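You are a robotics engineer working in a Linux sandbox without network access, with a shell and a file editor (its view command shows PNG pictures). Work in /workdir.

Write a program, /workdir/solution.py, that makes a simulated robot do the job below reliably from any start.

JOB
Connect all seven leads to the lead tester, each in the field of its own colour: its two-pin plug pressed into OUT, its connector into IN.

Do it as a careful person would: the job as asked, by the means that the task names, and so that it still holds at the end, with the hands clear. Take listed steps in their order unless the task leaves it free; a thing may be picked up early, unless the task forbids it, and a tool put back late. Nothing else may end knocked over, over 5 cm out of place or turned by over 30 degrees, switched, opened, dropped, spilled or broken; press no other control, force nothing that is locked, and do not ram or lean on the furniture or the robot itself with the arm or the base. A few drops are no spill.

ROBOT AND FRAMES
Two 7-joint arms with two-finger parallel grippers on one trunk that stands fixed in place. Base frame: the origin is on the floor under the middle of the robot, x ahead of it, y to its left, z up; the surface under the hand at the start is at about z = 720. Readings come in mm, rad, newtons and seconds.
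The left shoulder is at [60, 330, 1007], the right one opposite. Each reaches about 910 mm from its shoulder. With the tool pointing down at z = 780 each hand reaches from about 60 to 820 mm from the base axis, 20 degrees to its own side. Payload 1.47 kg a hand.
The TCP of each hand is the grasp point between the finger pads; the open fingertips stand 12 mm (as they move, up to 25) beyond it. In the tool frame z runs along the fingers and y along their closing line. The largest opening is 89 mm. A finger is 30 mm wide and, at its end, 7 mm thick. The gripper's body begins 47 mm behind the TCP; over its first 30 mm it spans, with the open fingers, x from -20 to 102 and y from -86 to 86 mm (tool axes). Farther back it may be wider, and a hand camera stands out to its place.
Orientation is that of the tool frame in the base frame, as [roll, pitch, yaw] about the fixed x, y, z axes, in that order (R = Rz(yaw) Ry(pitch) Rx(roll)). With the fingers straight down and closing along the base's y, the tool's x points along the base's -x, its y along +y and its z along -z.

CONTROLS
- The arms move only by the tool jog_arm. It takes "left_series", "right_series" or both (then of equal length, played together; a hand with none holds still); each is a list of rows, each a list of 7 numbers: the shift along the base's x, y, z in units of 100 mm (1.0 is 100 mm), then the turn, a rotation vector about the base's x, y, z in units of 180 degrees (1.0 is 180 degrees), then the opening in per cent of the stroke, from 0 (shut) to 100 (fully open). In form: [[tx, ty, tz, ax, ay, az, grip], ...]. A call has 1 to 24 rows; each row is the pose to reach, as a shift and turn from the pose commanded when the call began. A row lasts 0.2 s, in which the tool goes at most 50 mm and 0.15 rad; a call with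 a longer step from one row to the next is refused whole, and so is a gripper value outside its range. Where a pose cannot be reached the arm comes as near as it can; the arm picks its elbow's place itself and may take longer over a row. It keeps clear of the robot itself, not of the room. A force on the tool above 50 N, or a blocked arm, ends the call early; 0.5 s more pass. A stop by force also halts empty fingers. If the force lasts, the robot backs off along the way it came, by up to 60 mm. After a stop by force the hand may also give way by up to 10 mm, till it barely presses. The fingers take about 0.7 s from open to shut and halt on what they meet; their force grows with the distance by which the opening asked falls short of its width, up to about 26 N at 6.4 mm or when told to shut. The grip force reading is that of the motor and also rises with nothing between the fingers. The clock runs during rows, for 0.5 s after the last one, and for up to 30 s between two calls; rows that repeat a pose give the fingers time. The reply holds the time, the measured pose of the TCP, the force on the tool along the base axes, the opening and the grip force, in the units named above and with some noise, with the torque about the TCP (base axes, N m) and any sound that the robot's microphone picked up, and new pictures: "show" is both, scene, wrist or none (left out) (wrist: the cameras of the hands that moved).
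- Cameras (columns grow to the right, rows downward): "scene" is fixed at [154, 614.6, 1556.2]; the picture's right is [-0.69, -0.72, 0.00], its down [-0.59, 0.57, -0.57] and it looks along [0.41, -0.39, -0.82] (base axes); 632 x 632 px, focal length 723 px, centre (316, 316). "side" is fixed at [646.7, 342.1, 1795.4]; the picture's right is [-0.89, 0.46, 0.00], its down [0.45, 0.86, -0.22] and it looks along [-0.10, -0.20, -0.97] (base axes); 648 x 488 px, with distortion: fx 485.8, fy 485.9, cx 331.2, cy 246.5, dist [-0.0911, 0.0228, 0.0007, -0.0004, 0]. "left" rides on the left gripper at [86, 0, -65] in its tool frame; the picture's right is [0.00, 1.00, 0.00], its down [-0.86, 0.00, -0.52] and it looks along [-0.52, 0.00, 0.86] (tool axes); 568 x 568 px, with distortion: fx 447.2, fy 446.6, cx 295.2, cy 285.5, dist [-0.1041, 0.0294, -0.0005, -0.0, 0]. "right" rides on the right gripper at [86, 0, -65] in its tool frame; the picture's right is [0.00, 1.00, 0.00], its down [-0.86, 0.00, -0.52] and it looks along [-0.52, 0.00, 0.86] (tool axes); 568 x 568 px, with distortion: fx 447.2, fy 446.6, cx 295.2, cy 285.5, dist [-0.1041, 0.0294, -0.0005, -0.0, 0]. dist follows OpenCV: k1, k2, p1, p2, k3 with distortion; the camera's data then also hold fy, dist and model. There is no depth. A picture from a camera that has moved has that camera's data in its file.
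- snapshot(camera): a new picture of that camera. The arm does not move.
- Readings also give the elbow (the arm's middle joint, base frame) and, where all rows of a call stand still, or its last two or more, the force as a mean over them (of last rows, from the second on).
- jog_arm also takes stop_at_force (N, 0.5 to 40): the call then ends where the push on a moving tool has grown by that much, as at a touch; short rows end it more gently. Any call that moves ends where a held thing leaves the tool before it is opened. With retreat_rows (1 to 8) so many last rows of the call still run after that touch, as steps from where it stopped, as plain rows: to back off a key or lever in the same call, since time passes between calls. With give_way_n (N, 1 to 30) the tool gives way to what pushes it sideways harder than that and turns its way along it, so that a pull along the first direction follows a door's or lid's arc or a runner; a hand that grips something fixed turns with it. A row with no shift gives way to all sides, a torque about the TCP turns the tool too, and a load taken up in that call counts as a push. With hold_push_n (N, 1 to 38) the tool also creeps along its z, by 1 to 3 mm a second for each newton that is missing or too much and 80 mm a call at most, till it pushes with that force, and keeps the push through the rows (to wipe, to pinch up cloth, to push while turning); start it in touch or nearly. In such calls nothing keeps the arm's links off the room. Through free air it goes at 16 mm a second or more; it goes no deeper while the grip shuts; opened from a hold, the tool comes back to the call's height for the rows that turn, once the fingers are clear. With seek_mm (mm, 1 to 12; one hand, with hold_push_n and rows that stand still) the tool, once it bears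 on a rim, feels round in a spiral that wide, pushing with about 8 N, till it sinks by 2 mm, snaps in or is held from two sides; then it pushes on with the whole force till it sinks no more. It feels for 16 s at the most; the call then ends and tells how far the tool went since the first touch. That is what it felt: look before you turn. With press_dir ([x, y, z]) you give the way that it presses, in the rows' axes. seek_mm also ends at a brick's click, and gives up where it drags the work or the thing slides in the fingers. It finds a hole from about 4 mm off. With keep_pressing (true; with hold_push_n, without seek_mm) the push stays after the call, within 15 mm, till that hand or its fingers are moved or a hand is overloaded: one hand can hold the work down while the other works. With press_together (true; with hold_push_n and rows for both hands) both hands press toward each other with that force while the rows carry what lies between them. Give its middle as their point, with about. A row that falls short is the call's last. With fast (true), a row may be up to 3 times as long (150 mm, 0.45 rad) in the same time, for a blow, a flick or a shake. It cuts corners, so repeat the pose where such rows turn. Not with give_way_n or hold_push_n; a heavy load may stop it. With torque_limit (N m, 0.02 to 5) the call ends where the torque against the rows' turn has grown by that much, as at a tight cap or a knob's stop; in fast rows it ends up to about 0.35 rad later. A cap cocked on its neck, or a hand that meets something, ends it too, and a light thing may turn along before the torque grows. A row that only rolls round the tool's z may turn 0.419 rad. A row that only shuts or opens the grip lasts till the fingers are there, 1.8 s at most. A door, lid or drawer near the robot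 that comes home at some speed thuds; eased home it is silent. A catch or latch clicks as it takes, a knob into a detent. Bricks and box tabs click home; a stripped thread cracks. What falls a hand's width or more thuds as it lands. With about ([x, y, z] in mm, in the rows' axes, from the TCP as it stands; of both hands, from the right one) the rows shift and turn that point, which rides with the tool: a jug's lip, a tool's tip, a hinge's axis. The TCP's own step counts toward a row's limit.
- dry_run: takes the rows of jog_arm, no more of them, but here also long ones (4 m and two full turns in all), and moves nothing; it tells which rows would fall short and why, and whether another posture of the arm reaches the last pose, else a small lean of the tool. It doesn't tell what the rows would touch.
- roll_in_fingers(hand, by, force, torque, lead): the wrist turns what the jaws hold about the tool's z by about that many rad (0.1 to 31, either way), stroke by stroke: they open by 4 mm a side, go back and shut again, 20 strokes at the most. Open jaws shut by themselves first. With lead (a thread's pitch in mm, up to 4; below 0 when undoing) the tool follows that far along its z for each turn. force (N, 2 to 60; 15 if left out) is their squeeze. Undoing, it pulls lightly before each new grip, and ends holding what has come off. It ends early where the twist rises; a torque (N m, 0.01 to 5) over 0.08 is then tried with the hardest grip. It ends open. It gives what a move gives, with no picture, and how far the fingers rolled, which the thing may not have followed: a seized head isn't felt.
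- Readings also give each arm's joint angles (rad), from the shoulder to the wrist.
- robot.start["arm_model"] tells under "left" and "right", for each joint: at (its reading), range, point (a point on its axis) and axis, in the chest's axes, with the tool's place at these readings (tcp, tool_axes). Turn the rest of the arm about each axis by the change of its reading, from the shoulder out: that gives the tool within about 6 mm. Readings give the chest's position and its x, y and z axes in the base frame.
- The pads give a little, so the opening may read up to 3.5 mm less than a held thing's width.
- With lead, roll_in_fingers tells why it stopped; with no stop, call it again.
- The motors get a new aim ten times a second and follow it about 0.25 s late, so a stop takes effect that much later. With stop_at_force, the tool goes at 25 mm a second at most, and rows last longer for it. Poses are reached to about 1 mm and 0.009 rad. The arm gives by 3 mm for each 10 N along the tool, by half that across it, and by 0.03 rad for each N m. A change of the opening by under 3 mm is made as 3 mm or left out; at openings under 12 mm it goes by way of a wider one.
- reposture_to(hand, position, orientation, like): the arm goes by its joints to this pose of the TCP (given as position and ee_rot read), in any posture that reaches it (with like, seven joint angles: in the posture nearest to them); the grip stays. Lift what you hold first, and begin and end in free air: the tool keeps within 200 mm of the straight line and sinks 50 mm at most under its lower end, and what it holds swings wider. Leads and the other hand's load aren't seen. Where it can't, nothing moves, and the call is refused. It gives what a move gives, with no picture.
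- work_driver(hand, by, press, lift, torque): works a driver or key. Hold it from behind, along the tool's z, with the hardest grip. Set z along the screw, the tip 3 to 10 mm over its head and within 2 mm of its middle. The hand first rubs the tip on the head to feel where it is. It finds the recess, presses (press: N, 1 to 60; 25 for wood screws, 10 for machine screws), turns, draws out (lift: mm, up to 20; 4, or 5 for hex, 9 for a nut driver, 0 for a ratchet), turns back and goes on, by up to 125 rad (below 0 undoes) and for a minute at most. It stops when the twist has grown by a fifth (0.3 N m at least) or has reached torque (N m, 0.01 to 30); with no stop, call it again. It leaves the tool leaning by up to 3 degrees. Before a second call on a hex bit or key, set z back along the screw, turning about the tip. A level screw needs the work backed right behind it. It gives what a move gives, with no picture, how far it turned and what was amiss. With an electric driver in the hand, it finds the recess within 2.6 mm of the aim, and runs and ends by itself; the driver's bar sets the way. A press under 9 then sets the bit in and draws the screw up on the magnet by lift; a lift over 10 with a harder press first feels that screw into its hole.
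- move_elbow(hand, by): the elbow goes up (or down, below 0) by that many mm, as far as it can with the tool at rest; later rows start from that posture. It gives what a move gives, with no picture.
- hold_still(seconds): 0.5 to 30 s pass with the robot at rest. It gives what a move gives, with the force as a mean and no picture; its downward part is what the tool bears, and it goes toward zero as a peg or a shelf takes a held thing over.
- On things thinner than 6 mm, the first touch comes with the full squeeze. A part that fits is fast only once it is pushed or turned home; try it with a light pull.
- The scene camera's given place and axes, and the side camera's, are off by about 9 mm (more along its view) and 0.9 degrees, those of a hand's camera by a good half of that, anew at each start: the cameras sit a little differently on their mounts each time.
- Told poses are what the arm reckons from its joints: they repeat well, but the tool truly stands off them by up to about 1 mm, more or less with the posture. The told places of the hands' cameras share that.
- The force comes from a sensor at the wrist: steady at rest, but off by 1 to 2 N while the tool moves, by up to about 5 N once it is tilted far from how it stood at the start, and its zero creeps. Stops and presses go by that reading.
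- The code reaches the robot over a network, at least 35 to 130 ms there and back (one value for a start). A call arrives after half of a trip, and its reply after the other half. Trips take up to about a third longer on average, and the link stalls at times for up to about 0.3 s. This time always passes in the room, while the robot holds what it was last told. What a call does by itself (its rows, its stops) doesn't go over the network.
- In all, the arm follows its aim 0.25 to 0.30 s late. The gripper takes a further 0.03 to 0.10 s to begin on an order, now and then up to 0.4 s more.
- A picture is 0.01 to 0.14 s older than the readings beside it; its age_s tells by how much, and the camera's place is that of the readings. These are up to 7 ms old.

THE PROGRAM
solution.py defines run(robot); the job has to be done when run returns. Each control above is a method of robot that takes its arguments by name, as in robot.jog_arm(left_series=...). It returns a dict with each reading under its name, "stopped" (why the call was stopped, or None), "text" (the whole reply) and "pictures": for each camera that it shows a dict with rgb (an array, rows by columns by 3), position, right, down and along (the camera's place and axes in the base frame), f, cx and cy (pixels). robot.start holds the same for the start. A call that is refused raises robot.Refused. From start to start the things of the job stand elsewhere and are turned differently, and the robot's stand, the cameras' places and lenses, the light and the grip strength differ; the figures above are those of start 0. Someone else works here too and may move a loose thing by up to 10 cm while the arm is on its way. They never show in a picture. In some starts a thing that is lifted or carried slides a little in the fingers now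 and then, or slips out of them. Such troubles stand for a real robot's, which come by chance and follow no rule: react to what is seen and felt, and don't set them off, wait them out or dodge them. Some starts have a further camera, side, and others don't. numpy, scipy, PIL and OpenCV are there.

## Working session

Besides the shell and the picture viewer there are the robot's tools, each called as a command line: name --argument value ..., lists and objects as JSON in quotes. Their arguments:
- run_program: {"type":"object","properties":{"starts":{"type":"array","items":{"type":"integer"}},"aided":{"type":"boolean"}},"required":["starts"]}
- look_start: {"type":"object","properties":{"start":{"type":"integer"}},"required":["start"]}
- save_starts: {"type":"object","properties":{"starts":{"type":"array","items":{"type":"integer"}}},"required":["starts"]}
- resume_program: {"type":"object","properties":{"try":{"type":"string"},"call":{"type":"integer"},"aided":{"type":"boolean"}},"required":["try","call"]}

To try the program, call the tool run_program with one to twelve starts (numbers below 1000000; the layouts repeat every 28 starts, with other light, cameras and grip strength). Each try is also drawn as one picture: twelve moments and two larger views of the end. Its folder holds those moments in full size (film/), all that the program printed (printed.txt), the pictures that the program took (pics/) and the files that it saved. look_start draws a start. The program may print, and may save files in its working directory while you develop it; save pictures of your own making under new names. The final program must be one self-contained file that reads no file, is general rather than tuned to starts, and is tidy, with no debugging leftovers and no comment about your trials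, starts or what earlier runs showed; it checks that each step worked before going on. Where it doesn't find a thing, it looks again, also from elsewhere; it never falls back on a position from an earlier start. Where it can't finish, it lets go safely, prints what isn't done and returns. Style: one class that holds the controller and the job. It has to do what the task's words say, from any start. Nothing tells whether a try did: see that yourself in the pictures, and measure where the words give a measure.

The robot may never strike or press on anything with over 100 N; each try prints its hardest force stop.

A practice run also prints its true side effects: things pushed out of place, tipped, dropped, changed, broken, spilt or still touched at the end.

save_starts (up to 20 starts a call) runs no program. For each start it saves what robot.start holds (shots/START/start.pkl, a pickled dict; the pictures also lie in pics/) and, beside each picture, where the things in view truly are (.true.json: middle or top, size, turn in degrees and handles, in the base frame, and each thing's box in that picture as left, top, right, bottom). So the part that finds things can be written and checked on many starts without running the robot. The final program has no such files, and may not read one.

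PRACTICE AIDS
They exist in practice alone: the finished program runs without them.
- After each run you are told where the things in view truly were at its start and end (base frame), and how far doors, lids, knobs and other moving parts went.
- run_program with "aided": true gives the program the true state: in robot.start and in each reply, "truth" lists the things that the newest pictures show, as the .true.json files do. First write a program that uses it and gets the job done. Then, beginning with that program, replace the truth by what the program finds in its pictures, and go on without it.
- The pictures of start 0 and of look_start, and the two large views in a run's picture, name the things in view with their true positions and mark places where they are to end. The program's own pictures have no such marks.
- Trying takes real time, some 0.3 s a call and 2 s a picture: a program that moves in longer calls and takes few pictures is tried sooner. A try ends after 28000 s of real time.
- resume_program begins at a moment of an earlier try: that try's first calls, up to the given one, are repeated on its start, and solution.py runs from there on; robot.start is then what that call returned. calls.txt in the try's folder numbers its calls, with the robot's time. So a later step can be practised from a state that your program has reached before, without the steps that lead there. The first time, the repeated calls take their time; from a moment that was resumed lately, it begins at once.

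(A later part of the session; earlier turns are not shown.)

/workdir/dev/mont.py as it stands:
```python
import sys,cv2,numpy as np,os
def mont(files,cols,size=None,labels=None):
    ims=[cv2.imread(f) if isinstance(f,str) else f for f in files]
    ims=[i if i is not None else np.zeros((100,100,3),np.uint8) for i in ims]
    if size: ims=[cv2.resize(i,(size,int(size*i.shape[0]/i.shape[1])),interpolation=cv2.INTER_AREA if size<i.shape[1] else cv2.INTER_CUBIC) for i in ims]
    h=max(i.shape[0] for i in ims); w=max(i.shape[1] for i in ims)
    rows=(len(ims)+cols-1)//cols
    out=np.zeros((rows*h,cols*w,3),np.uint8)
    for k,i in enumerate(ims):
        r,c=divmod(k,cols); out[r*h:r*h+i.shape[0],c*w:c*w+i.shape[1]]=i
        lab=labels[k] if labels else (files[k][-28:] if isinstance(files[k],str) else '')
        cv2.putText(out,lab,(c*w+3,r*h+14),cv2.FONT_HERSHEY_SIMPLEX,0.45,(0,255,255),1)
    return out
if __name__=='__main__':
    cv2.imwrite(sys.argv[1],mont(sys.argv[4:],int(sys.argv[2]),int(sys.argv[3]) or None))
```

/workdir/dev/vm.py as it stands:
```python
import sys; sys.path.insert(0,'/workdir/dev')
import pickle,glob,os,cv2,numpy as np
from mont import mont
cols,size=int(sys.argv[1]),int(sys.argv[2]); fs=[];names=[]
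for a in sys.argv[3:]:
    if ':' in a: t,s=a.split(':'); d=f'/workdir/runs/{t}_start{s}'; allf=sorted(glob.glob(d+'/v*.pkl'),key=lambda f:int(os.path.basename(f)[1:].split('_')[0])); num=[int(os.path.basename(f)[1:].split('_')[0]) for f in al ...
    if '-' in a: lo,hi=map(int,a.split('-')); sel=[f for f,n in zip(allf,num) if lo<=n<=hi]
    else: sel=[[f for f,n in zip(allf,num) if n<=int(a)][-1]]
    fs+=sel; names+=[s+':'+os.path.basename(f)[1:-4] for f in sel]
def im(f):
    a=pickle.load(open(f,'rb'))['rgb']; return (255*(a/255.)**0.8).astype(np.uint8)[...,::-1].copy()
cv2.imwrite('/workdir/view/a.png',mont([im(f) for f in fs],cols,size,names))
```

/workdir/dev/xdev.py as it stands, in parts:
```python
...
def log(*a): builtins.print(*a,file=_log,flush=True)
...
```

run_program --starts '[0,1,2,3]' --aided true

```text
start 0: the program ran to its end; ended at 1542 s after 915 calls; force stops 1, the hardest at 57 N; side effects: none; picture: runs/024_start0/film.png
truly, at the start (base frame, mm): black lead middle [629.0, -224.0, 723.0]; black lead plug middle [604.0, -115.0, 727.0], turned 0.0 degrees; black lead connector middle [656.0, -117.0, 727.0], turned 0.0 degrees; red lead middle [720.0, 462.0, 723.0]; red lead plug middle [767.0, 360.0, 727.0], turned -142.0 degrees; red lead connector middle [806.0, 393.0, 727.0], turned -142.0 degrees; white lead middle [477.0, -208.0, 723.0]; white lead plug middle [449.0, -100.0, 727.0], turned 1.0 degrees; white lead connector middle [501.0, -101.0, 727.0], turned 1.0 degrees; blue lead middle [368.0, 503.0, 723.0]; blue lead plug middle [403.0, 397.0, 727.0], turned -148.0 degrees; blue lead connector middle [447.0, 426.0, 727.0], turned -148.0 degrees; brown lead middle [802.0, 78.0, 723.0]; brown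 lead plug middle [758.0, 181.0, 727.0], turned 10.0 degrees; brown lead connector middle [809.0, 188.0, 727.0], turned 10.0 degrees; green lead middle [695.0, 386.0, 723.0]
truly, at the end (base frame, mm): black lead middle [558.0, 238.0, 846.0]; black lead plug middle [556.0, 287.0, 785.0], turned 100.0 degrees; black lead connector middle [501.0, 278.0, 787.0], turned 100.0 degrees; red lead middle [449.0, 60.0, 749.0]; red lead plug middle [469.0, -49.0, 736.0], turned 77.0 degrees; red lead connector middle [413.0, 67.0, 736.0], turned 90.0 degrees; white lead middle [477.0, -210.0, 723.0]; white lead plug middle [450.0, -102.0, 727.0], turned 1.0 degrees; white lead connector middle [492.0, -102.0, 727.0], turned 7.0 degrees; blue lead middle [458.0, -27.0, 730.0]; blue lead plug middle [422.0, -99.0, 737.0], turned 122.0 degrees; blue lead connector middle [417.0, 23.0, 729.0], turned 0.0 degrees; brown lead middle [460.0, -6.0, 725.0]; brown lead plug middle [415.0, -30.0, 727.0], turned -176.0 degrees; brown lead connector middle [400.0, 95.0, 727.0], turned -19.0 degrees; green lead middle [449.0, 104.0, 731.0]
green setback: stopped in row 9 (left hand): the force on the tool passed its limit at 57 N (the readings are from after the stop); the commanded pose is now the measured one
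green setback: its hanging end is not in sight
green setback: its hanging end is not in sight
green setback: its hanging end is not in sight
brown setback: the fingers have not got it
brown setback: the fingers have not got it
brown setback: stopped in row 1 (right hand): the force on the tool changed by as much as was asked; the commanded pose now lies on the row's line, as far along as the tool got
brown setback: stopped in row 1 (right hand): the force on the tool changed by as much as was asked; the commanded pose now lies on the row's line, as far along as the tool got
blue setback: stopped in row 9 (right hand): the held thing left the tool; the commanded pose is now the measured one
blue setback: its hanging end is not in sight
blue setback: its hanging end is not in sight
blue setback: it does not lie as it seemed to
white setback: it does not lie as it seemed to
white setback: stopped in row 1 (left hand): the force on the tool changed by as much as was asked; the commanded pose now lies on the row's line, as far along as the tool got
white setback: stopped in row 1 (right hand): the force on the tool changed by as much as was asked; the commanded pose now lies on the row's line, as far along as the tool got
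white setback: stopped in row 1 (left hand): the force on the tool changed by as much as was asked; the commanded pose now lies on the row's line, as far along as the tool got
red setback: its hanging end is not in sight
red setback: it does not lie as it seemed to
red setback: it does not lie as it seemed to
red setback: it does not lie as it seemed to

start 1: the program ran to its end; ended at 2130 s after 1241 calls; force stops 4, the hardest at 58 N; side effects: none; picture: runs/024_start1/film.png
truly, at the start (base frame, mm): black lead middle [721.0, -104.0, 723.0]; black lead plug middle [715.0, -4.0, 727.0], turned 5.0 degrees; black lead connector middle [767.0, -1.0, 727.0], turned 5.0 degrees; red lead middle [796.0, 397.0, 723.0]; red lead plug middle [804.0, 285.0, 727.0], turned -163.0 degrees; red lead connector middle [853.0, 302.0, 727.0], turned -163.0 degrees; white lead middle [460.0, -197.0, 723.0]; white lead plug middle [388.0, -112.0, 727.0], turned 27.0 degrees; white lead connector middle [436.0, -90.0, 727.0], turned 27.0 degrees; blue lead middle [562.0, 534.0, 723.0]; blue lead plug middle [496.0, 444.0, 727.0], turned 157.0 degrees; blue lead connector middle [545.0, 425.0, 727.0], turned 157.0 degrees; brown lead middle [715.0, 179.0, 723.0]; brown lead plug middle [676.0, 284.0, 727.0], turned 7.0 degrees; brown lead connector middle [728.0, 288.0, 727.0], turned 7.0 degrees; green lead middle [670.0, 510.0, 723.0]
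truly, at the end (base frame, mm): black lead middle [405.0, 13.0, 748.0]; black lead plug middle [426.0, -35.0, 739.0], turned 107.0 degrees; black lead connector middle [319.0, 78.0, 733.0], turned -21.0 degrees; red lead middle [453.0, -54.0, 730.0]; red lead plug middle [399.0, -95.0, 727.0], turned 142.0 degrees; red lead connector middle [439.0, 25.0, 730.0], turned -36.0 degrees; white lead middle [532.0, 155.0, 828.0]; white lead plug middle [540.0, 211.0, 785.0], turned 102.0 degrees; white lead connector middle [484.0, 200.0, 789.0], turned 102.0 degrees; blue lead middle [545.0, 218.0, 797.0]; blue lead plug middle [549.0, 164.0, 785.0], turned 102.0 degrees; blue lead connector middle [495.0, 153.0, 787.0], turned 101.0 degrees; brown lead middle [409.0, 48.0, 736.0]; brown lead plug middle [458.0, -8.0, 727.0], turned -63.0 degrees; brown lead connector middle [440.0, 147.0, 732.0], turned 78.0 degrees; green lead middle [365.0, -4.0, 728.0]
grey setback: its hanging end is not in sight
grey setback: its hanging end is not in sight
grey setback: its hanging end is not in sight
grey setback: its hanging end is not in sight
green setback: its hanging end is not in sight
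green setback: it does not lie as it seemed to
green setback: stopped in row 1 (right hand): the force on the tool changed by as much as was asked; the commanded pose now lies on the row's line, as far along as the tool got
green setback: it does not lie as it seemed to
brown setback: stopped in row 9 (left hand): the force on the tool passed its limit at 52 N (the readings are from after the stop); the commanded pose is now the measured one
brown setback: its hanging end is not in sight
brown setback: the fingers have not got it
brown setback: the fingers have not got it
red setback: stopped in row 8 (left hand): the force on the tool passed its limit at 52 N (the readings are from after the stop); the commanded pose is now the measured one
red setback: its hanging end is not in sight
red setback: stopped in row 1 (left hand): the force on the tool changed by as much as was asked; the commanded pose now lies on the row's line, as far along as the tool got
red setback: stopped in row 1 (left hand): the force on the tool changed by as much as was asked; the commanded pose now lies on the row's line, as far along as the tool got
black setback: stopped in row 8 (left hand): the held thing left the tool; the commanded pose is now the measured one
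black setback: stopped in row 8 (right hand): the force on the tool passed its limit at 52 N (the readings are from after the stop); the commanded pose is now the measured one
black setback: its hanging end is not in sight
black setback: its hanging end is not in sight

start 2: the program ran to its end; ended at 1874 s after 1036 calls; force stops 14, the hardest at 62 N; side effects: red lead plug on the floor; red lead connector on the floor; picture: runs/024_start2/film.png
truly, at the start (base frame, mm): black lead middle [632.0, -274.0, 724.0]; black lead plug middle [604.0, -165.0, 727.0], turned 0.0 degrees; black lead connector middle [659.0, -168.0, 728.0], turned 2.0 degrees; red lead middle [808.0, 397.0, 723.0]; red lead plug middle [766.0, 292.0, 727.0], turned 172.0 degrees; red lead connector middle [818.0, 287.0, 727.0], turned 172.0 degrees; white lead middle [551.0, -256.0, 723.0]; white lead plug middle [498.0, -158.0, 727.0], turned 15.0 degrees; white lead connector middle [549.0, -146.0, 727.0], turned 15.0 degrees; blue lead middle [557.0, 473.0, 723.0]; blue lead plug middle [496.0, 379.0, 727.0], turned 161.0 degrees; blue lead connector middle [546.0, 363.0, 727.0], turned 161.0 degrees; brown lead middle [789.0, 23.0, 723.0]; brown lead plug middle [745.0, 126.0, 727.0], turned 10.0 degrees; brown lead connector middle [797.0, 133.0, 727.0], turned 10.0 degrees; green lead middle [676.0, 407.0, 723.0]
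truly, at the end (base frame, mm): black lead middle [515.0, 223.0, 819.0]; black lead plug middle [560.0, 231.0, 785.0], turned 89.0 degrees; black lead connector middle [505.0, 232.0, 787.0], turned 89.0 degrees; red lead middle [114.0, 262.0, 38.0]; red lead plug middle [242.0, 174.0, 8.0], turned 54.0 degrees; red lead connector middle [104.0, 363.0, 15.0], turned 75.0 degrees; white lead middle [465.0, 117.0, 769.0]; white lead plug middle [558.0, 135.0, 785.0], turned 89.0 degrees; white lead connector middle [361.0, 126.0, 732.0], turned 168.0 degrees; blue lead middle [341.0, -12.0, 734.0]; blue lead plug middle [355.0, -69.0, 743.0], turned -12.0 degrees; blue lead connector middle [398.0, 17.0, 733.0], turned 164.0 degrees; brown lead middle [383.0, -15.0, 734.0]; brown lead plug middle [367.0, -86.0, 727.0], turned -107.0 degrees; brown lead connector middle [392.0, -36.0, 727.0], turned 37.0 degrees; green lead middle [523.0, 23.0, 802.0]
ed setback: the hands cannot bring it to its field
setback: stopped in row 2 (left hand): the force on the tool passed its limit at 62 N (the readings are from after the stop); the commanded pose is now the measured one
setback: stopped in row 12 (right hand): the force on the tool passed its limit at 53 N (the readings are from after the stop); the commanded pose is now the measured one
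setback: stopped in row 9 (right hand): the force on the tool passed its limit at 56 N (the readings are from after the stop); the commanded pose is now the measured one
red setback: the hands cannot bring it to its field
setback: stopped in row 8 (right hand): the force on the tool passed its limit at 53 N (the readings are from after the stop); the commanded pose is now the measured one
setback: stopped in row 8 (right hand): the force on the tool passed its limit at 54 N (the readings are from after the stop); the commanded pose is now the measured one
setback: stopped in row 7 (right hand): the force on the tool passed its limit at 54 N (the readings are from after the stop); the commanded pose is now the measured one
red setback: the hands cannot bring it to its field
setback: stopped in row 9 (left hand): the force on the tool passed its limit at 53 N (the readings are from after the stop); the commanded pose is now the measured one
setback: stopped in row 9 (right hand): the force on the tool passed its limit at 55 N (the readings are from after the stop); the commanded pose is now the measured one
setback: stopped in row 8 (right hand): the force on the tool passed its limit at 53 N (the readings are from after the stop); the commanded pose is now the measured one
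red setback: the hands cannot bring it to its field
setback: stopped in row 8 (right hand): the force on the tool passed its limit at 54 N (the readings are from after the stop); the commanded pose is now the measured one
setback: stopped in row 9 (left hand): the force on the tool passed its limit at 52 N (the readings are from after the stop); the commanded pose is now the measured one
setback: stopped in row 9 (left hand): the force on the tool passed its limit at 54 N (the readings are from after the stop); the commanded pose is now the measured one
right setback: stopped in row 8 (left hand): the force on the tool passed its limit at 52 N (the readings are from after the stop); the commanded pose is now the measured one
black setback: it is not where it was
black setback: the fingers have not got it

start 3: the program ran to its end; ended at 1865 s after 1093 calls; force stops 3, the hardest at 50 N; side effects: none; picture: runs/024_start3/film.png
truly, at the start (base frame, mm): black lead middle [680.0, -324.0, 723.0]; black lead plug middle [654.0, -215.0, 727.0], turned 0.0 degrees; black lead connector middle [706.0, -217.0, 727.0], turned 0.0 degrees; red lead middle [878.0, 385.0, 723.0]; red lead plug middle [830.0, 283.0, 727.0], turned 168.0 degrees; red lead connector middle [881.0, 274.0, 727.0], turned 168.0 degrees; white lead middle [488.0, -241.0, 723.0]; white lead plug middle [493.0, -129.0, 727.0], turned -16.0 degrees; white lead connector middle [543.0, -146.0, 727.0], turned -16.0 degrees; blue lead middle [530.0, 419.0, 723.0]; blue lead plug middle [502.0, 311.0, 727.0], turned 178.0 degrees; blue lead connector middle [554.0, 312.0, 727.0], turned 178.0 degrees; brown lead middle [750.0, 73.0, 723.0]; brown lead plug middle [753.0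, 185.0, 727.0], turned -15.0 degrees; brown lead connector middle [803.0, 170.0, 727.0], turned -15.0 degrees; green lead middle [736.0, 374.0, 723.0]
truly, at the end (base frame, mm): black lead middle [660.0, 131.0, 845.0]; black lead plug middle [671.0, 180.0, 785.0], turned 89.0 degrees; black lead connector middle [615.0, 181.0, 787.0], turned 88.0 degrees; red lead middle [625.0, 90.0, 818.0]; red lead plug middle [670.0, 132.0, 785.0], turned 89.0 degrees; red lead connector middle [614.0, 132.0, 787.0], turned 88.0 degrees; white lead middle [673.0, 37.0, 846.0]; white lead plug middle [670.0, 84.0, 785.0], turned 89.0 degrees; white lead connector middle [614.0, 85.0, 787.0], turned 88.0 degrees; blue lead middle [472.0, 38.0, 729.0]; blue lead plug middle [446.0, -17.0, 734.0], turned -142.0 degrees; blue lead connector middle [447.0, 55.0, 732.0], turned 75.0 degrees; brown lead middle [397.0, -1.0, 740.0]; brown lead plug middle [414.0, -72.0, 752.0], turned 94.0 degrees; brown lead connector middle [381.0, -56.0, 748.0], turned -141.0 degrees; green lead middle [427.0, 0.0, 726.0]
 setback: it does not lie as it seemed to
green setback: it is not where it was
brown setback: its hanging end is not in sight
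brown setback: the fingers have not got it
brown setback: the fingers have not got it
brown setback: its hanging end is not in sight
blue setback: stopped in row 8 (left hand): the arm was blocked; the commanded pose is now the measured one
setback: stopped in row 9 (left hand): the arm was blocked; the commanded pose is now the measured one
setback: stopped in row 8 (left hand): the force on the tool passed its limit at 50 N (the readings are from after the stop); the commanded pose is now the measured one
setback: stopped in row 8 (left hand): the arm was blocked; the commanded pose is now the measured one
blue setback: stopped in row 8 (left hand): the arm was blocked; the commanded pose is now the measured one
setback: stopped in row 8 (left hand): the arm was blocked; the commanded pose is now the measured one
setback: stopped in row 8 (left hand): the arm was blocked; the commanded pose is now the measured one
setback: stopped in row 8 (left hand): the arm was blocked; the commanded pose is now the measured one
blue setback: stopped in row 8 (left hand): the arm was blocked; the commanded pose is now the measured one
setback: stopped in row 8 (left hand): the arm was blocked; the commanded pose is now the measured one
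setback: stopped in row 8 (left hand): the arm was blocked; the commanded pose is now the measured one
setback: stopped in row 8 (left hand): the arm was blocked; the commanded pose is now the measured one
blue setback: stopped in row 8 (left hand): the arm was blocked; the commanded pose is now the measured one
setback: stopped in row 8 (left hand): the arm was blocked; the commanded pose is now the measured one
setback: stopped in row 8 (left hand): the arm was blocked; the commanded pose is now the measured one
setback: stopped in row 8 (left hand): the arm was blocked; the commanded pose is now the measured one
left setback: stopped in row 8 (left hand): the arm was blocked; the commanded pose is now the measured one
right setback: stopped in row 2 (left hand): the force on the tool passed its limit at 50 N (the readings are from after the stop) (hand on the other arm); the commanded pose is now the measured one
right setback: stopped in row 1 (left hand): the force on the tool passed its limit at 50 N (the readings are from after the stop) (hand on the other arm); the commanded pose is now the measured one
```

```bash
cd /workdir; W=1300 python3 dev/sum.py 024
```

```text
024_start0 sim 1542 real 1314 915 calls  | grey@39 Lp~ ^ downL ^p++ | green@121 Lp ^ <nosnap 156> sweep <nosnap 163> <nosnap 166> downL <170 thud stops s> [170:row 9 (left hand): the force on the tool passed its limit at] ^p [220:its hanging end is not in sight] downL loc Lp ^ [273:its hanging end is not in sight] downL loc Rc~ ^ [330:its hanging end is not in sight] downR | brown@339 Lp~ ^ downL ^ [391:the fingers have not got it] downR loc Rc ^ [440:the fingers have not got it] downR loc Rc [470:row 1 (right hand): the force on the tool changed by as much] loc Rc~ [488:row 1 (right hand): the force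 on the tool changed by as much] | blue@492 Lp ^ <nosnap 523> sweep <nosnap 530> <nosnap 533> downL <537 thud stops s> [537:row 9 (right hand): the held thing left the tool; the comman] ^ [569:its hanging end is not in sight] downL loc Lp~t ^p [619:its hanging end is not in sight] downL loc Rc [646:it does not lie as it seemed to] | white@646 Rc [655:it does not lie as it seemed to] Lp~ [662:row 1 (left hand): the force on the tool changed by as much ] loc Rc~ [681:row 1 (right hand): the force on the tool changed by as much] loc Lp~ [700:row 1 (left hand): the force on the tool changed by as much ] | red@704 Lp ^ <nosnap 736> sweep <nosnap 743> <nosnap 746> downL ^ [795:its hanging end is not in sight] downR loc Rc~ [826:i 

024_start1 sim 2130 real 1849 1241 calls  | grey@39 Rc~ ^ downR ^ [110:its hanging end is not in sight] downL loc Rc ^p [180:its hanging end is not in sight] downR loc Lp ^ [233:its hanging end is not in sight] downL loc Rc ^ [287:its hanging end is not in sight] downR | green@296 Lp ^ <nosnap 328> sweep <nosnap 335> <nosnap 338> downL ^ [386:its hanging end is not in sight] downR loc Rc [413:it does not lie as it seemed to] Rc~ [419:row 1 (right hand): the force on the tool changed by as much] loc Rc [439:it does not lie as it seemed to] | brown@439 Lp ^ <nosnap 475> sweep <nosnap 482> <nosnap 485> downL <489 thud stops s> [489:row 9 (left hand): the force on the tool passed its limit at] ^p downL ^ [568:its hanging end is not in sight] downR loc Lp~t ^ [619:the fingers have not got it] <625 thud, thud s> downL loc Lp~t [652:the fingers have not got it] | blue@656 Lp ^ <nosnap 684> sweep <nosnap 691> <nosnap 694> downL ^p <nosnap 766> sweep <nosnap 773> <nosnap 776> downL ^p++ | white@851 Rc ^ <nosnap 883> sweep++ | red@903 Lp ^ <nosnap 934> sweep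 <nosnap 941> <nosnap 944> downL <948 thud stops s> [948:row 8 (left hand): the force on the tool passed its limit at] ^ [980:its hanging end is not in sight] downL loc Lp [1009:row 1 (left hand): the force on the tool changed by as much ] loc Lp~ [1028:row 1 (left hand): the  

024_start2 sim 1874 real 1658 1036 calls  | grey@40 Rc <49 thud> ^++ | green@96 Lp ^ <nosnap 127> sweep <nosnap 134>++ | brown@151 Lp~ ^ downL <183 thud> ^ppp [224:its hanging end cannot be got at] downR loc Lp ^ [270:the fingers have not got it] <275 thud, thud s> downL loc Lp~ ^ [330:the fingers have not got it] downL loc Lp~t ^ [399:the fingers have not got it] downL | blue@413 Lp ^ <nosnap 442> sweep <nosnap 449> <nosnap 452> downL <456 thud stops s> [456:row 8 (left hand): the force on the tool passed its limit at] ^ [492:its hanging end is not in sight] downL loc Lp ^ [549:its hanging end is not in sight] downL loc Lp~t [584:it does not lie as it seemed to] | white@584 Rc [591:row 1 (right hand): the force on the tool changed by as much] loc Rc~ <611 thud stops s> ^ downR ^p+ <nosnap 685> sweep <nosnap 692> <nosnap 695> downR loc Lc <nosnap 724> sweep <nosnap 731> <nosnap 734> downL loc Lc [761:it does not lie as it seemed to] Lc [769:it does not lie as it seemed to] Lc downL loc Lc [795:it does not lie as it seemed to] | red@795 Lp~ ^ downL <828 thud stops s> ^p [869:the hands cannot bring it to its field] downR [872:row 2 (left hand): the force on the tool passed its limit at] downR [873:row 12 (right hand): the force on the tool passed its limit ] downR [874:row 9 (right hand): the force on the tool passed its  

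024_start3 sim 1865 real 1594 1093 calls  | grey@37 Rc~ ^ downR ^ [113:its hanging end is not in sight] downL loc Lp ^ [175:its hanging end is not in sight] downL loc Lp~ ^ [236:its hanging end is not in sight] downL loc Lp~ ^ downL ^ [365:its hanging end is not in sight] downR | green@374 Lp ^ <nosnap 406> sweep <nosnap 413> <nosnap 416> downL <420 thud stopped> [420:row 8 (right hand): the held thing left the tool; the comman] ^ [466:its hanging end is not in sight] downL loc Lp~t [503:it does not lie as it seemed to] Lp~t [505:it is not where it was] | brown@505 Lc~ ^ downL ^ [576:its hanging end is not in sight] downR loc Lp~ ^ [614:the fingers have not got it] downL loc Rc~ ^ [664:the fingers have not got it] downR loc Lp ^ [729:its hanging end is not in sight] downL | blue@738 Lp ^ <nosnap 767> sweep <nosnap 774> <nosnap 777> downL [781:row 8 (left hand): the arm was blocked; the commanded pose i] downL [783:row 9 (left hand): the arm was blocked; the commanded pose i] downL [785:row 8 (left hand): the force on the tool passed its limit at] downL [787:row 8 (left hand): the arm was blocked; the commanded pose i] downL [789:row 8 (left hand): the arm was blocked; the commanded pose i] downL [791:row 8 (left hand): the arm was blocked; the commanded pose i] downL [793:row 8 (left hand): the arm was blocked; the comm 
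```

```bash
cd /workdir; cat > dev/seg.sh <<'E'
# seg.sh TRY_startN from to
awk -v a=$2 -v b=$3 '{ if (match($0,/^ +#[0-9]+ /)) { n=substr($0,RSTART,RLENGTH); gsub(/[^0-9]/,"",n) } if (n+0>=a && n+0<=b) print }' runs/$1/log.txt | sed -E 's/ real=[^ ]+//; s/^ +//' | grep -v "${X:-STATE}" | sed -E "${Q:-s/ q=\[[^]]*\]//}" | cut -c1-${W:-260}
E
sh dev/seg.sh 024_start0 121 172; python3 dev/vm.py 4 400 024:0 121-175
```

```text
#121 jog r n=1 t=200 p=[455.0, -14.1, 980.4] F=[-0.1, 0.4, 0.1] gap=88.9
>advance green
>aim plan(left plug pick [696.5 303.4 746.4] x=[  3 -50  87] z=[  6 -86 -50] grip [-22.    0.   18.9] x=[50  0 87] z=[ 87   0 -50] w=28.0 cost=2.3)
#123 jog r n=1 t=202 p=[454.5, -14.0, 1011.6] F=[-0.4, 0.1, -0.1] gap=88.9
#124 rep r n=0 t=204 p=[202.6, -417.0, 1120.7] F=[0.2, 0.1, 0.2] gap=88.9
#125 jog l n=14 t=208 p=[696.5, 303.3, 817.0] F=[-0.1, -0.5, -0.1] gap=88.9
#126 look left
<aim <[697.  302.5 746.4] x=[  3 -50  87] z=[  5 -86 -50]> [3.1s]
#127 jog l n=4 t=210 p=[697.0, 302.4, 771.4] F=[-0.1, -0.3, -0.2] gap=41.6
#128 jog l n=1 t=212 p=[697.3, 302.8, 746.1] F=[0.0, -0.4, 0.1] gap=41.6
>grip plan(left plug pick [696.5 303.4 746.4] x=[  3 -50  87] z=[  6 -86 -50] grip [-22.    0.   18.9] x=[50  0 87] z=[ 87   0 -50] w=28.0 cost=2.3)
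#129 jog l n=1 t=214 p=[697.4, 302.6, 746.2] F=[-0.1, -0.5, 0.3] gap=28.1
#130 jog l n=22 t=219 p=[446.9, 266.5, 1159.8] F=[0.0, -0.3, -0.5] gap=28.1
#131 jog l n=11 t=221 p=[472.1, 69.4, 1130.6] F=[-0.1, -0.4, -0.5] gap=28.1
>advance green
>catch right
#132 rep l n=0 t=223 p=[472.1, 69.5, 1130.5] F=[-0.1, -0.4, -0.7] gap=28.1
>see_hanging right (green,connector)
#133 rep r n=0 t=225 p=[312.0, 51.1, 1026.9] F=[0.8, -0.5, -1.0] gap=88.9
#134 jog r n=1 t=226 p=[312.6, 50.9, 1010.3] F=[0.4, -0.5, -0.7] gap=88.9
#138 hold t=234
#144 look left
#145 look right
fits 2 ('green', 'connector') (fit(like=0.85 score=1429 [389.8  71.8 825.3] x=[ -7  28 -96] z=[96 27  1]),fit(like=0.83 score=1434 [389.7  71.7 825.4] x=[ -7  28 -96] z=[96 27  1]))
<see_hanging <[389.8  71.8 825.3] x=[ -7  28 -96] z=[-96 -27  -1]> [12.2s]
#146 jog r n=4 t=239 p=[330.6, 47.8, 895.1] F=[0.9, -1.0, -2.2] gap=50.7
#147 jog r n=4 t=240 p=[375.7, 65.2, 844.3] F=[1.0, -1.1, -1.9] gap=50.7
>grip right('green', 'connector')
#148 jog r n=1 t=241 p=[375.4, 65.0, 844.2] F=[1.1, -1.1, -2.0] gap=21.3
>advance green
>gather
#149 jog l n=22 t=247 p=[467.2, 113.5, 1080.4] F=[-0.1, -0.4, -0.6] gap=28.1
#150 jog l n=22 t=252 p=[469.7, 136.2, 1001.3] F=[0.0, -1.8, -1.2] gap=28.1
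#151 jog l n=13 t=255 p=[502.8, 24.0, 903.8] F=[9.6, -15.2, 4.3] gap=28.1
#152 look left
#153 jog l n=10 t=258 p=[575.0, 37.6, 836.5] F=[3.0, -19.5, 11.1] gap=28.1
>press_in left
#154 look left
#155 jog l n=1 t=259 p=[578.7, 43.5, 832.9] F=[2.8, -23.1, 14.7] gap=28.1
#156 jog l n=2 t=260 p=[581.4, 28.5, 831.6] F=[-0.5, -9.8, 8.4] gap=28.1 the left tool went since the first touch: [2.9, -15.0, -1.4]
#157 jog l n=3 t=262 p=[580.9, 32.1, 849.7] F=[1.3, -10.9, 4.3] gap=28.1
>sweep left
#158 jog l n=4 t=263 p=[553.4, 35.8, 840.4] F=[5.3, -17.8, 10.0] gap=28.1
#159 jog l n=13 t=264 p=[553.3, 32.4, 841.3] F=[0.8, -3.1, 0.6] gap=28.1 stopped in row 2 (left hand): the force on the tool changed by as much as was asked; the commanded pose now lies on the row's line, as far along as the tool got
#160 jog l n=1 t=265 p=[551.4, 38.2, 838.4] F=[2.5, -8.7, 4.1] gap=28.1
#161 jog l n=2 t=268 p=[606.6, 45.2, 836.4] F=[-1.0, -3.2, 0.4] gap=28.1 stopped in row 2 (left hand): the force on the tool changed by as much as was asked; the commanded pose now lies on the row's line, as far along as the tool got
#162 jog l n=2 t=269 p=[579.1, 45.3, 832.2] F=[0.8, -6.1, 2.7] gap=28.1
#163 jog l n=2 t=287 p=[577.6, 39.2, 819.4] F=[-0.7, -1.4, 17.5] gap=28.1 the left tool went since the first touch: [-1.4, -5.4, -8.5]
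#164 jog l n=3 t=288 p=[574.0, 39.7, 829.6] F=[0.7, -4.5, 1.7] gap=28.1
#165 jog l n=2 t=289 p=[578.7, 47.9, 835.5] F=[0.4, -4.4, 1.4] gap=28.1
#166 jog l n=2 t=308 p=[577.5, 43.4, 821.6] F=[1.5, -8.3, 4.9] gap=28.1 the left tool went since the first touch: [-0.7, -2.6, -5.6]
#167 jog l n=3 t=309 p=[576.3, 47.8, 839.4] F=[0.2, -4.6, 1.3] gap=28.1
#168 jog l n=2 t=310 p=[539.5, 46.5, 891.2] F=[-0.1, -0.1, -0.7] gap=28.1
>advance green
>put_down left
#169 jog l n=17 t=314 p=[442.8, 63.9, 912.3] F=[3.4, -13.9, 8.5] gap=28.1
#170 jog l n=9 t=316 p=[448.3, 55.0, 800.1] F=[-4.6, 0.1, -2.0] gap=28.1 heard: thud stops so far: 1, the hardest at 57 N stopped in row 9 (left hand): the force on the tool passed its limit at 57 N (the readings are from after the stop); the commanded pose is
<put_down SETBACK stopped in row 9 (left hand): the force on the tool passed its limit at 57 N (the readings are from after the stop); the commanded pose is now the measured one
<advance SETBACK stopped in row 9 (left hand): the force on the tool passed its limit at 57 N (the readings are from after the stop); the commanded pose is now the measured one
PRINT green setback: stopped in row 9 (left hand): the force on the tool passed its limit at 57 N (the readings are from after the stop); the commanded pose is now the measured one
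>recover
#171 jog r n=1 t=317 p=[470.5, -127.1, 986.2] F=[-0.1, 0.5, 0.4] gap=8.1 stops so far: 1, the hardest at 57 N
#172 jog r n=3 t=318 p=[472.8, -128.1, 1041.5] F=[-0.4, 0.4, 0.0] gap=8.1 stops so far: 1, the hardest at 57 N
```

View /workdir/view/a.png

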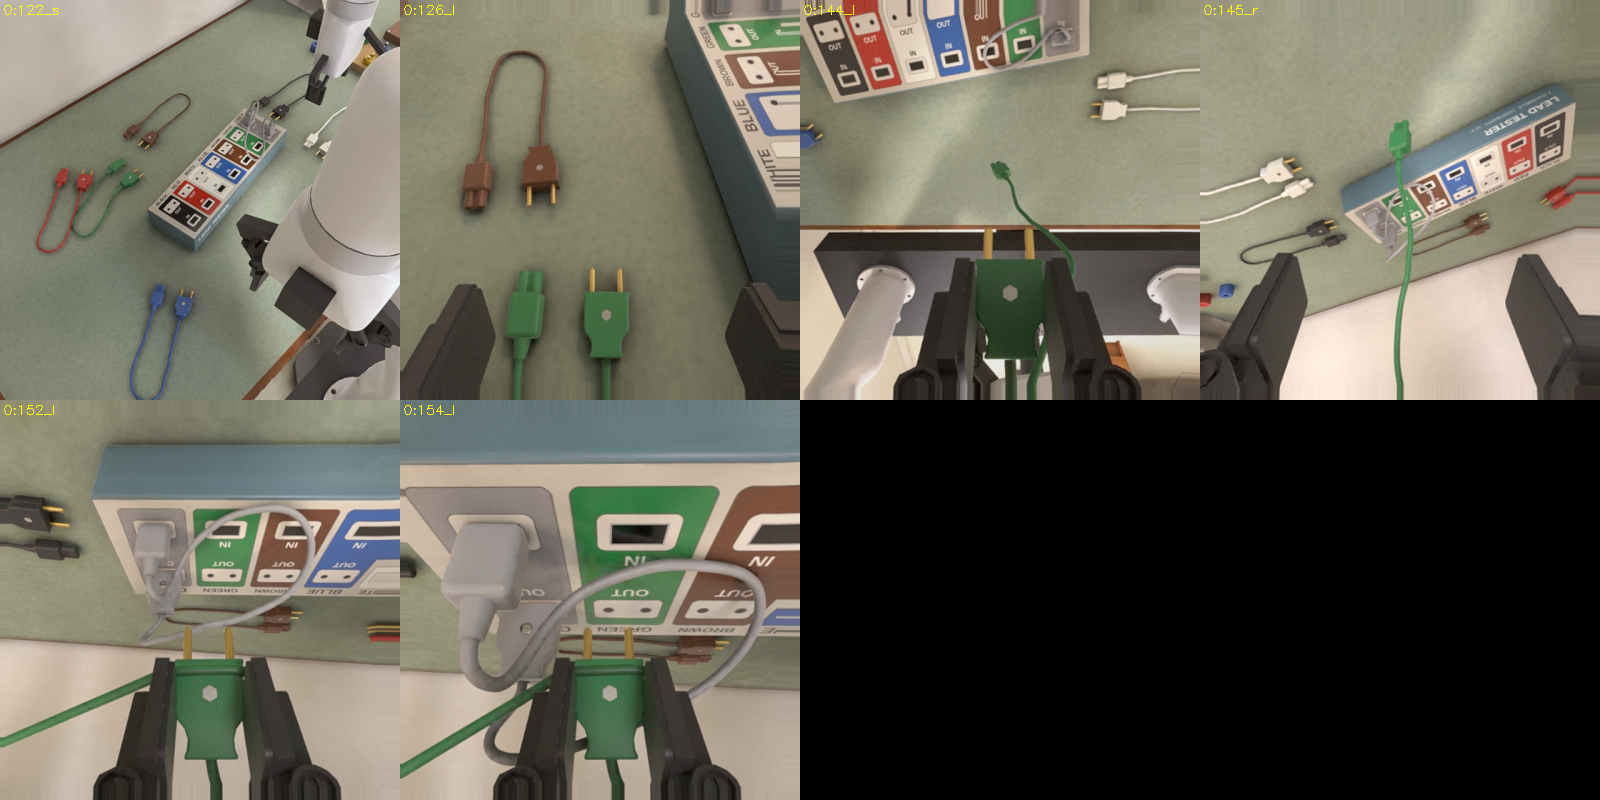

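```bash
cd /workdir; X='STATE\| jog \| rep \|hold' W=200 sh dev/seg.sh 024_start1 39 290 | grep -v '^>\|^<adv\|^<cat\|PRINT' | head -60; python3 dev/vm.py 6 320 024:1 40-235
```

```text
#39 look left
#43 look right
<aim <[809.2 -90.  754.6] x=[-11  94  33] z=[ 24  35 -91]> [6.6s]
#65 look right
#66 look left
fits 2 ('grey', 'plug') (fit(like=0.61 score=1218 [400.4 -60.1 786.6] x=[   1    4 -100] z=[ 99 -13   0]),fit(like=0.61 score=1213 [400.4 -60.1 786.6] x=[   1    4 -100] z=[-99  13   0]))
<see_hanging <[400.4 -60.1 786.6] x=[   1    4 -100] z=[-99  13   0]> [18.7s]
#93 look left
#94 look right
fits 2 ('grey', 'connector') ()
#101 look left
#102 look right
fits 2 ('grey', 'connector') (fit(like=0.21 score=496 [417.3 129.  857.4] x=[ 62 -26 -74] z=[ 14  97 -22]),fit(like=0.16 score=528 [407.9 132.9 849.1] x=[ 45 -19 -88] z=[ -5  97 -23]))
#109 look left
#110 look right
fits 2 ('grey', 'connector') (fit(like=0.19 score=612 [402.6 135.4 845.1] x=[ 12  38 -92] z=[40 83 40]),fit(like=0.18 score=614 [402.7 135.4 845.1] x=[ 12  38 -92] z=[39 83 40]))
<see_hanging SETBACK its hanging end is not in sight
#122 look right
#124 look right
fits 2 ('grey', 'plug') (fit(like=0.87 score=2174 [349.7 -85.6 727.5] x=[-74 -67   0] z=[  0   0 100]),fit(like=0.87 score=2184 [349.7 -85.6 727.5] x=[-74 -67   0] z=[  0   0 100]))
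#126 look right
#128 look right
fits 2 ('grey', 'plug') (fit(like=0.89 score=2137 [349.4 -85.5 727.5] x=[-74 -67   0] z=[  0   0 100]),fit(like=0.88 score=2154 [349.5 -85.5 727.5] x=[-74 -67   0] z=[  0   0 100]))
fits 2 ('grey', 'connector') (fit(like=0.84 score=1720 [390.9   2.1 729.4] x=[-80 -59  -9] z=[ -3  18 -98]),fit(like=0.84 score=1727 [391.    2.1 729.4] x=[-80 -59  -9] z=[ -2 -13  99]))
fits 2 ('grey', 'connector') (fit(like=0.72 score=1686 [391.6   2.5 727. ] x=[-80 -60   0] z=[  0   0 100]),fit(like=0.72 score=1691 [391.5   2.5 727. ] x=[-80 -60   0] z=[  0   0 100]))
#132 look right
<aim <[405.8  13.6 750. ] x=[-65 -49  59] z=[-47 -35 -81]> [4.8s]
#150 look right
#151 look left
fits 2 ('grey', 'plug') (fit(like=0.39 score=1135 [445.5 -92.1 824.3] x=[  5 -17 -98] z=[ 70 -70  15]),fit(like=0.35 score=1138 [445.7 -92.1 824.1] x=[  5 -17 -98] z=[ 71 -69  15]))
<see_hanging <[445.5 -92.1 824.3] x=[  5 -17 -98] z=[-70  70 -15]> [14.0s]
#163 look right
#164 look left
fits 2 ('grey', 'plug') (fit(like=0.74 score=1574 [418.9 -70.7 821.8] x=[ 24 -70 -67] z=[97 24  8]),fit(like=0.74 score=1565 [419.  -70.9 821.5] x=[ 23 -70 -67] z=[97 25  7]))
#171 look right
#172 look left
fits 2 ('grey', 'plug') (fit(like=0.70 score=1580 [418.7 -71.  821.5] x=[ 24 -71 -66] z=[97 24  9]),fit(like=0.65 score=1496 [419.  -70.2 820.7] x=[ 20 -72 -66] z=[-97 -22  -5]))
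#179 look right
#180 look left
fits 2 ('grey', 'plug') (fit(like=0.71 score=1615 [418.7 -70.9 821.6] x=[ 23 -71 -67] z=[97 25  7]))
<see_hanging SETBACK its hanging end is not in sight
#192 look left
#194 look left
fits 2 ('grey', 'plug') (fit(like=0.79 score=2119 [406.8 -38.4 727.5] x=[ 24 -97   0] z=[  0   0 100]),fit(like=0.78 score=2127 [406.8 -38.5 727.5] x=[ 24 -97   0] z=[  0   0 100]))
#196 look left
#198 look left
fits 2 ('grey', 'plug') (fit(like=0.79 score=2044 [406.3 -37.7 727.5] x=[ 24 -97   0] z=[  0   0 100]),fit(like=0.78 score=2057 [406.3 -37.7 727.5] x=[ 24 -97   0] z=[  0   0 100]))
fits 2 ('grey', 'connector') (fit(like=0.73 score=1560 [417.2  43.9 727. ] x=[ 68 -73   0] z=[  0   0 100]),fit(like=0.73 score=1571 [417.2  43.9 727. ] x=[ 68 -73   0] z=[  0   0 100]))
fits 2 ('grey', 'connector') (fit(like=0.75 score=1704 [417.6  43.7 727. ] x=[ 68 -73   0] z=[  0   0 100]),fit(like=0.74 score=1698 [417.5  43.7 727. ] x=[ 68 -73   0] z=[  0   0 100]))
#202 look left
<aim <[401.2 -16.7 746.4] x=[ 12 -49  87] z=[ 21 -84 -50]> [4.4s]
#216 look left
#217 look right
fits 2 ('grey', 'connector') ()
#224 look left
#225 look right
fits 2 ('grey', 'connector') (fit(like=0.20 score=439 [406.7 133.5 853.8] x=[ 29 -18 -94] z=[-12  97 -23]))
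#232 look left
#233 look right
fits 2 ('grey', 'connector') (fit(like=0.20 score=324 [427.6 124.  888.9] x=[ 61 -30 -73] z=[-35 -93  10]),fit(like=0.17 score=517 [397.6 135.7 852.9] x=[  9  47 -88] z=[35 81 47]))
```

View /workdir/view/a.png

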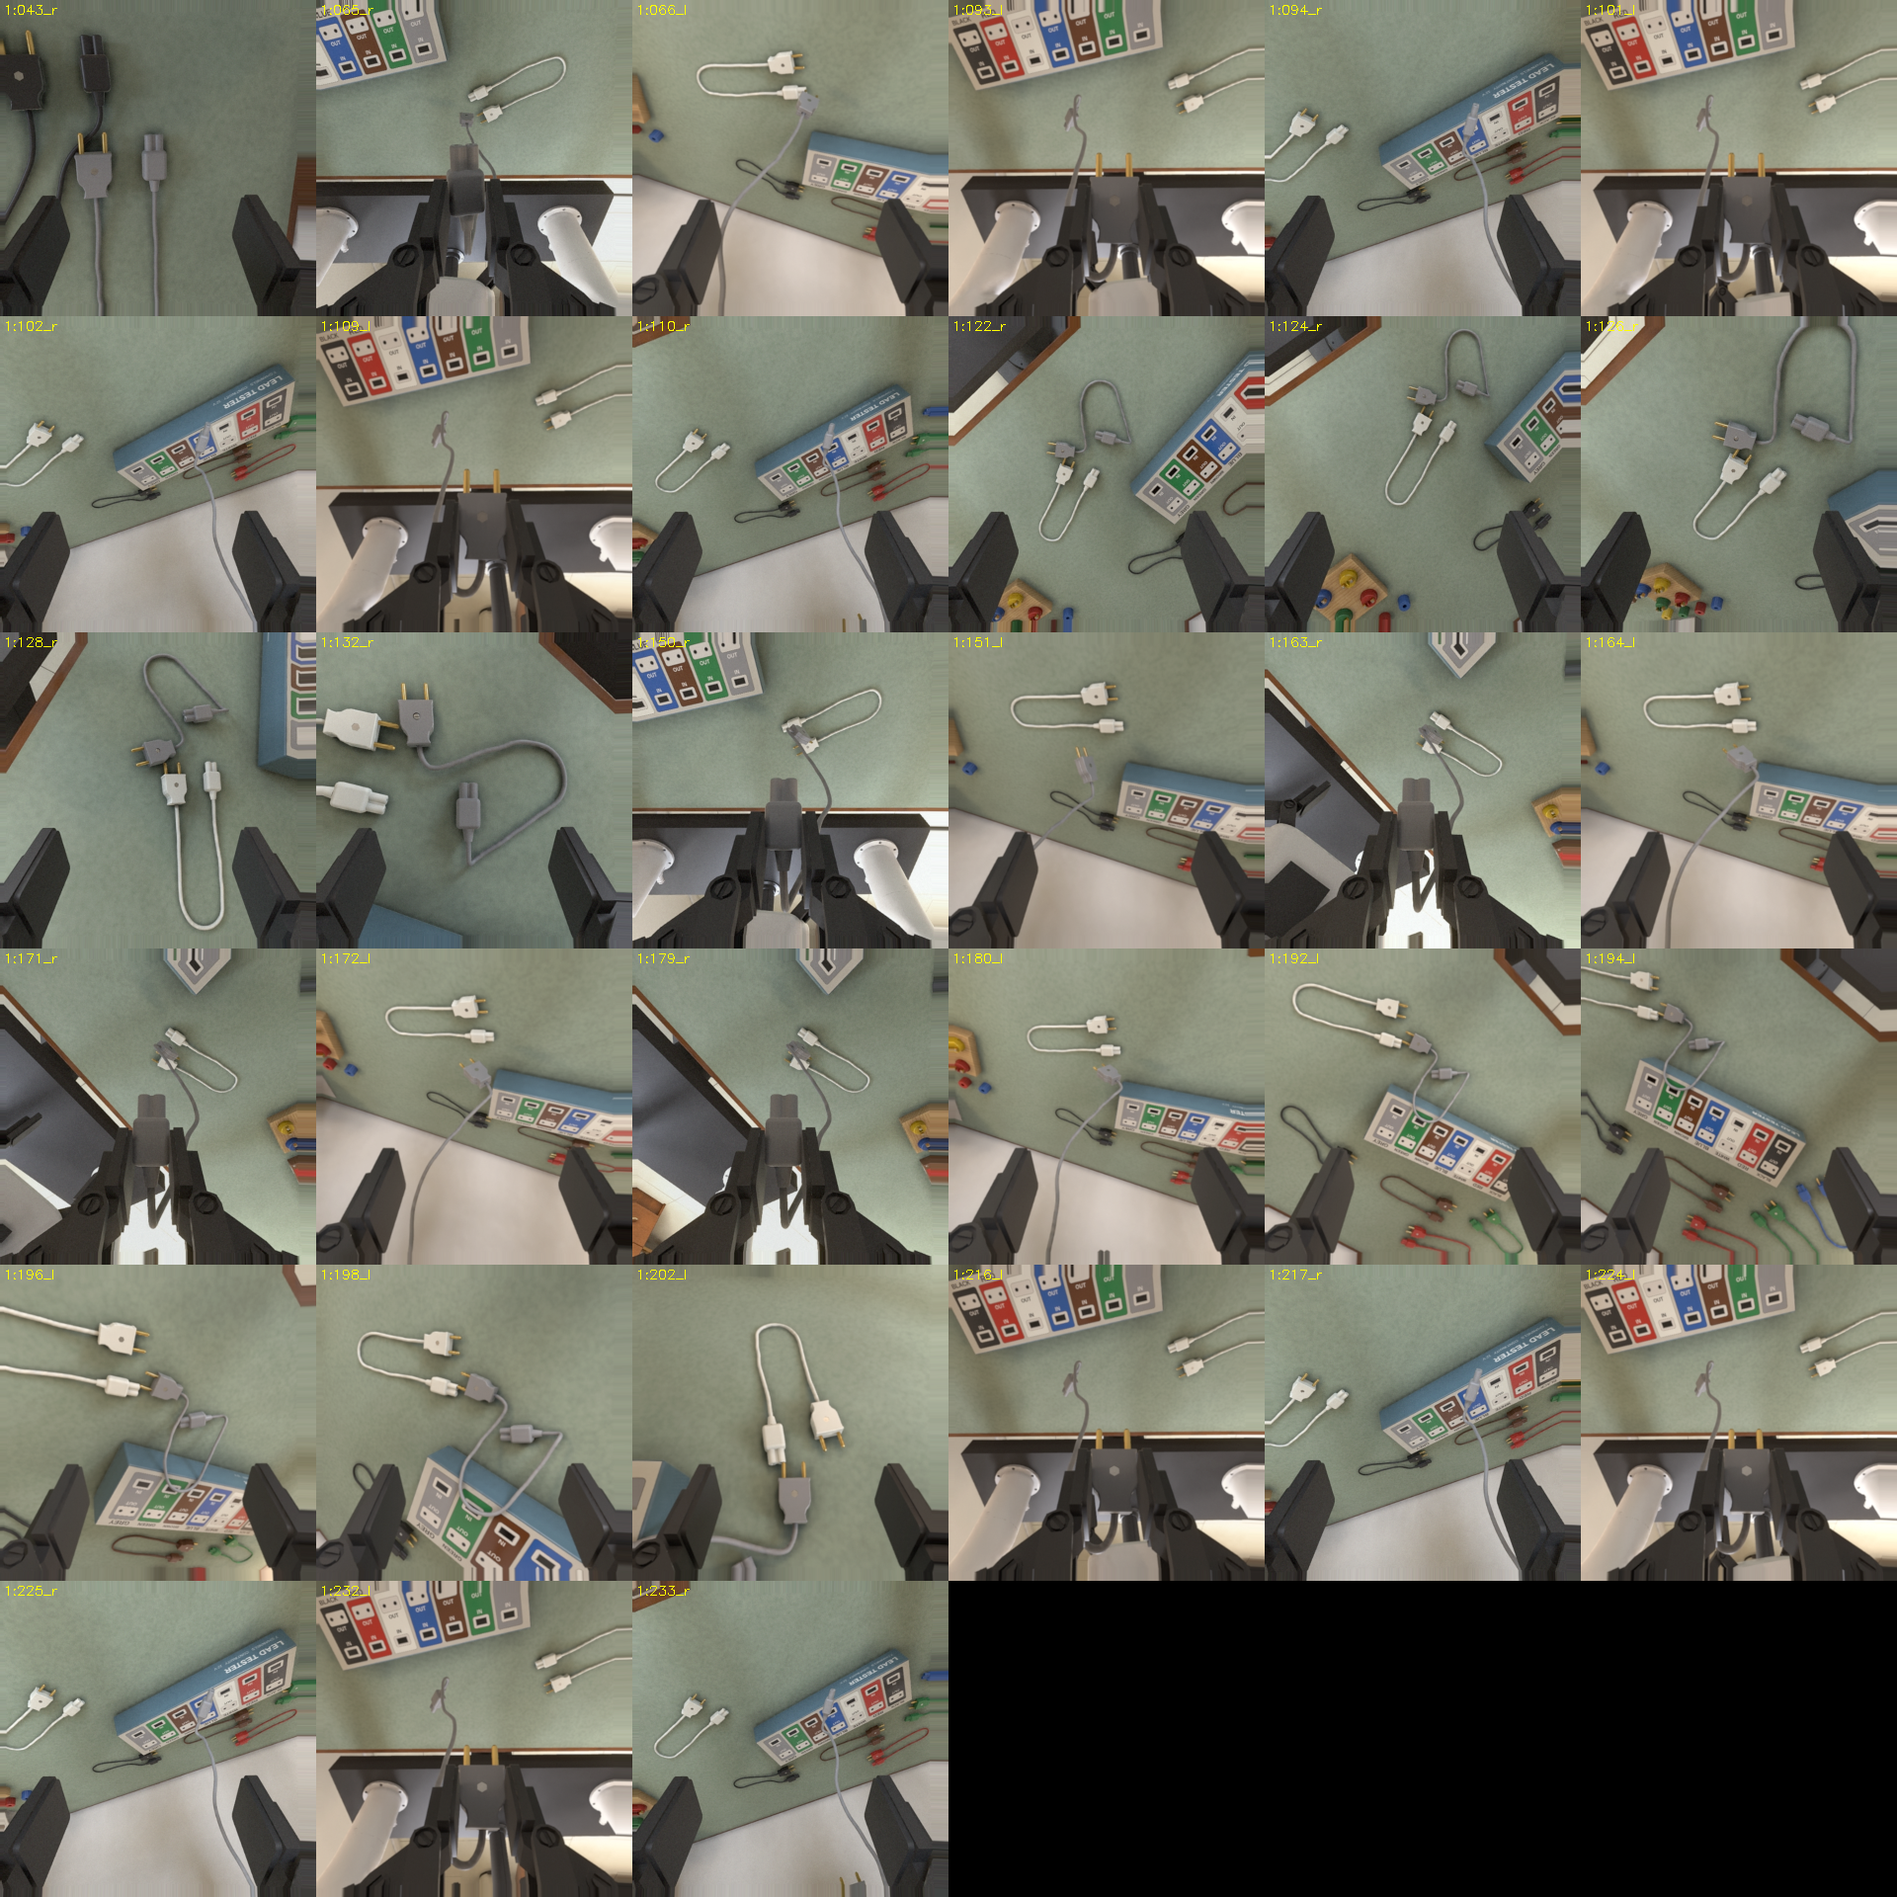

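```bash
cd /workdir; ls runs/024_start2/v*.pkl | sed 's/.*\/v//;s/.pkl//' | sort -n | tr '\n' ' ' | cut -c1-400; echo; ls runs/024_start3/v*.pkl | sed 's/.*\/v//;s/.pkl//' | sort -n | tail -32 | tr '\n' ' '; W=3000 python3 dev/sum.py 024 | grep start3 | cut -c1500-; python3 dev/vm.py 6 320 024:2 60-150 024:3 800-1093
```

```text
005_l 007_l 009_l 011_l 014_r 016_r 018_r 020_r 022_r 024_r 026_r 028_r 032_l 036_l 038_l 040_l 044_r 069_r 070_l 077_l 079_l 090_r 097_s 101_l 115_l 116_r 123_l 125_l 145_r 152_s 157_l 171_l 172_r 200_r 201_l 213_r 214_l 222_r 223_l 237_l 239_l 241_l 243_l 245_l 247_l 249_l 266_l 267_r 286_r 288_r 290_r 292_r 294_r 298_r 300_r 304_r 309_l 326_l 327_r 347_r 349_r 351_r 353_r 355_r 357_r 359_r 361_

859_l 861_l 902_r 903_l 911_r 912_l 918_l 920_l 930_r 937_s 942_l 957_l 958_r 984_r 985_l 997_r 998_l 1005_l 1007_l 1016_r 1023_s 1025_r 1046_r 1047_l 1054_l 1056_l 1075_r 1081_s 1085_l 1087_l 1090_r 1092_r ] downL [799:row 8 (left hand): the arm was blocked; the commanded pose i] downL [801:row 8 (left hand): the arm was blocked; the commanded pose i] downL [803:row 8 (left hand): the arm was blocked; the commanded pose i] downL [805:row 8 (left hand): the arm was blocked; the commanded pose i] downL [807:row 8 (left hand): the arm was blocked; the commanded pose i] downL [809:row 8 (left hand): the arm was blocked; the commanded pose i] downL [811:row 8 (left hand): the arm was blocked; the commanded pose i] downL [813:row 8 (left hand): the arm was blocked; the commanded pose i] downR [822:row 2 (left hand): the force on the tool passed its limit at] [825:row 1 (left hand): the force on the tool passed its limit at] | white@825 Rc ^ <nosnap 863> sweep <nosnap 870> <nosnap 873> downL <884 thud stops s> ^p++ | red@936 Lp~ ^ downL ^p++ | black@1022 Rc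 ^ <nosnap 1058> sweep <nosnap 1065>++ INSPECT END [('grey', 'plug'), ('grey', 'connector'), ('green', 'plug'), ('green', 'connector'), ('brown', 'plug'), ('brown', 'connector'), ('blue', 'plug'), ('blue', 'connector')] 
```

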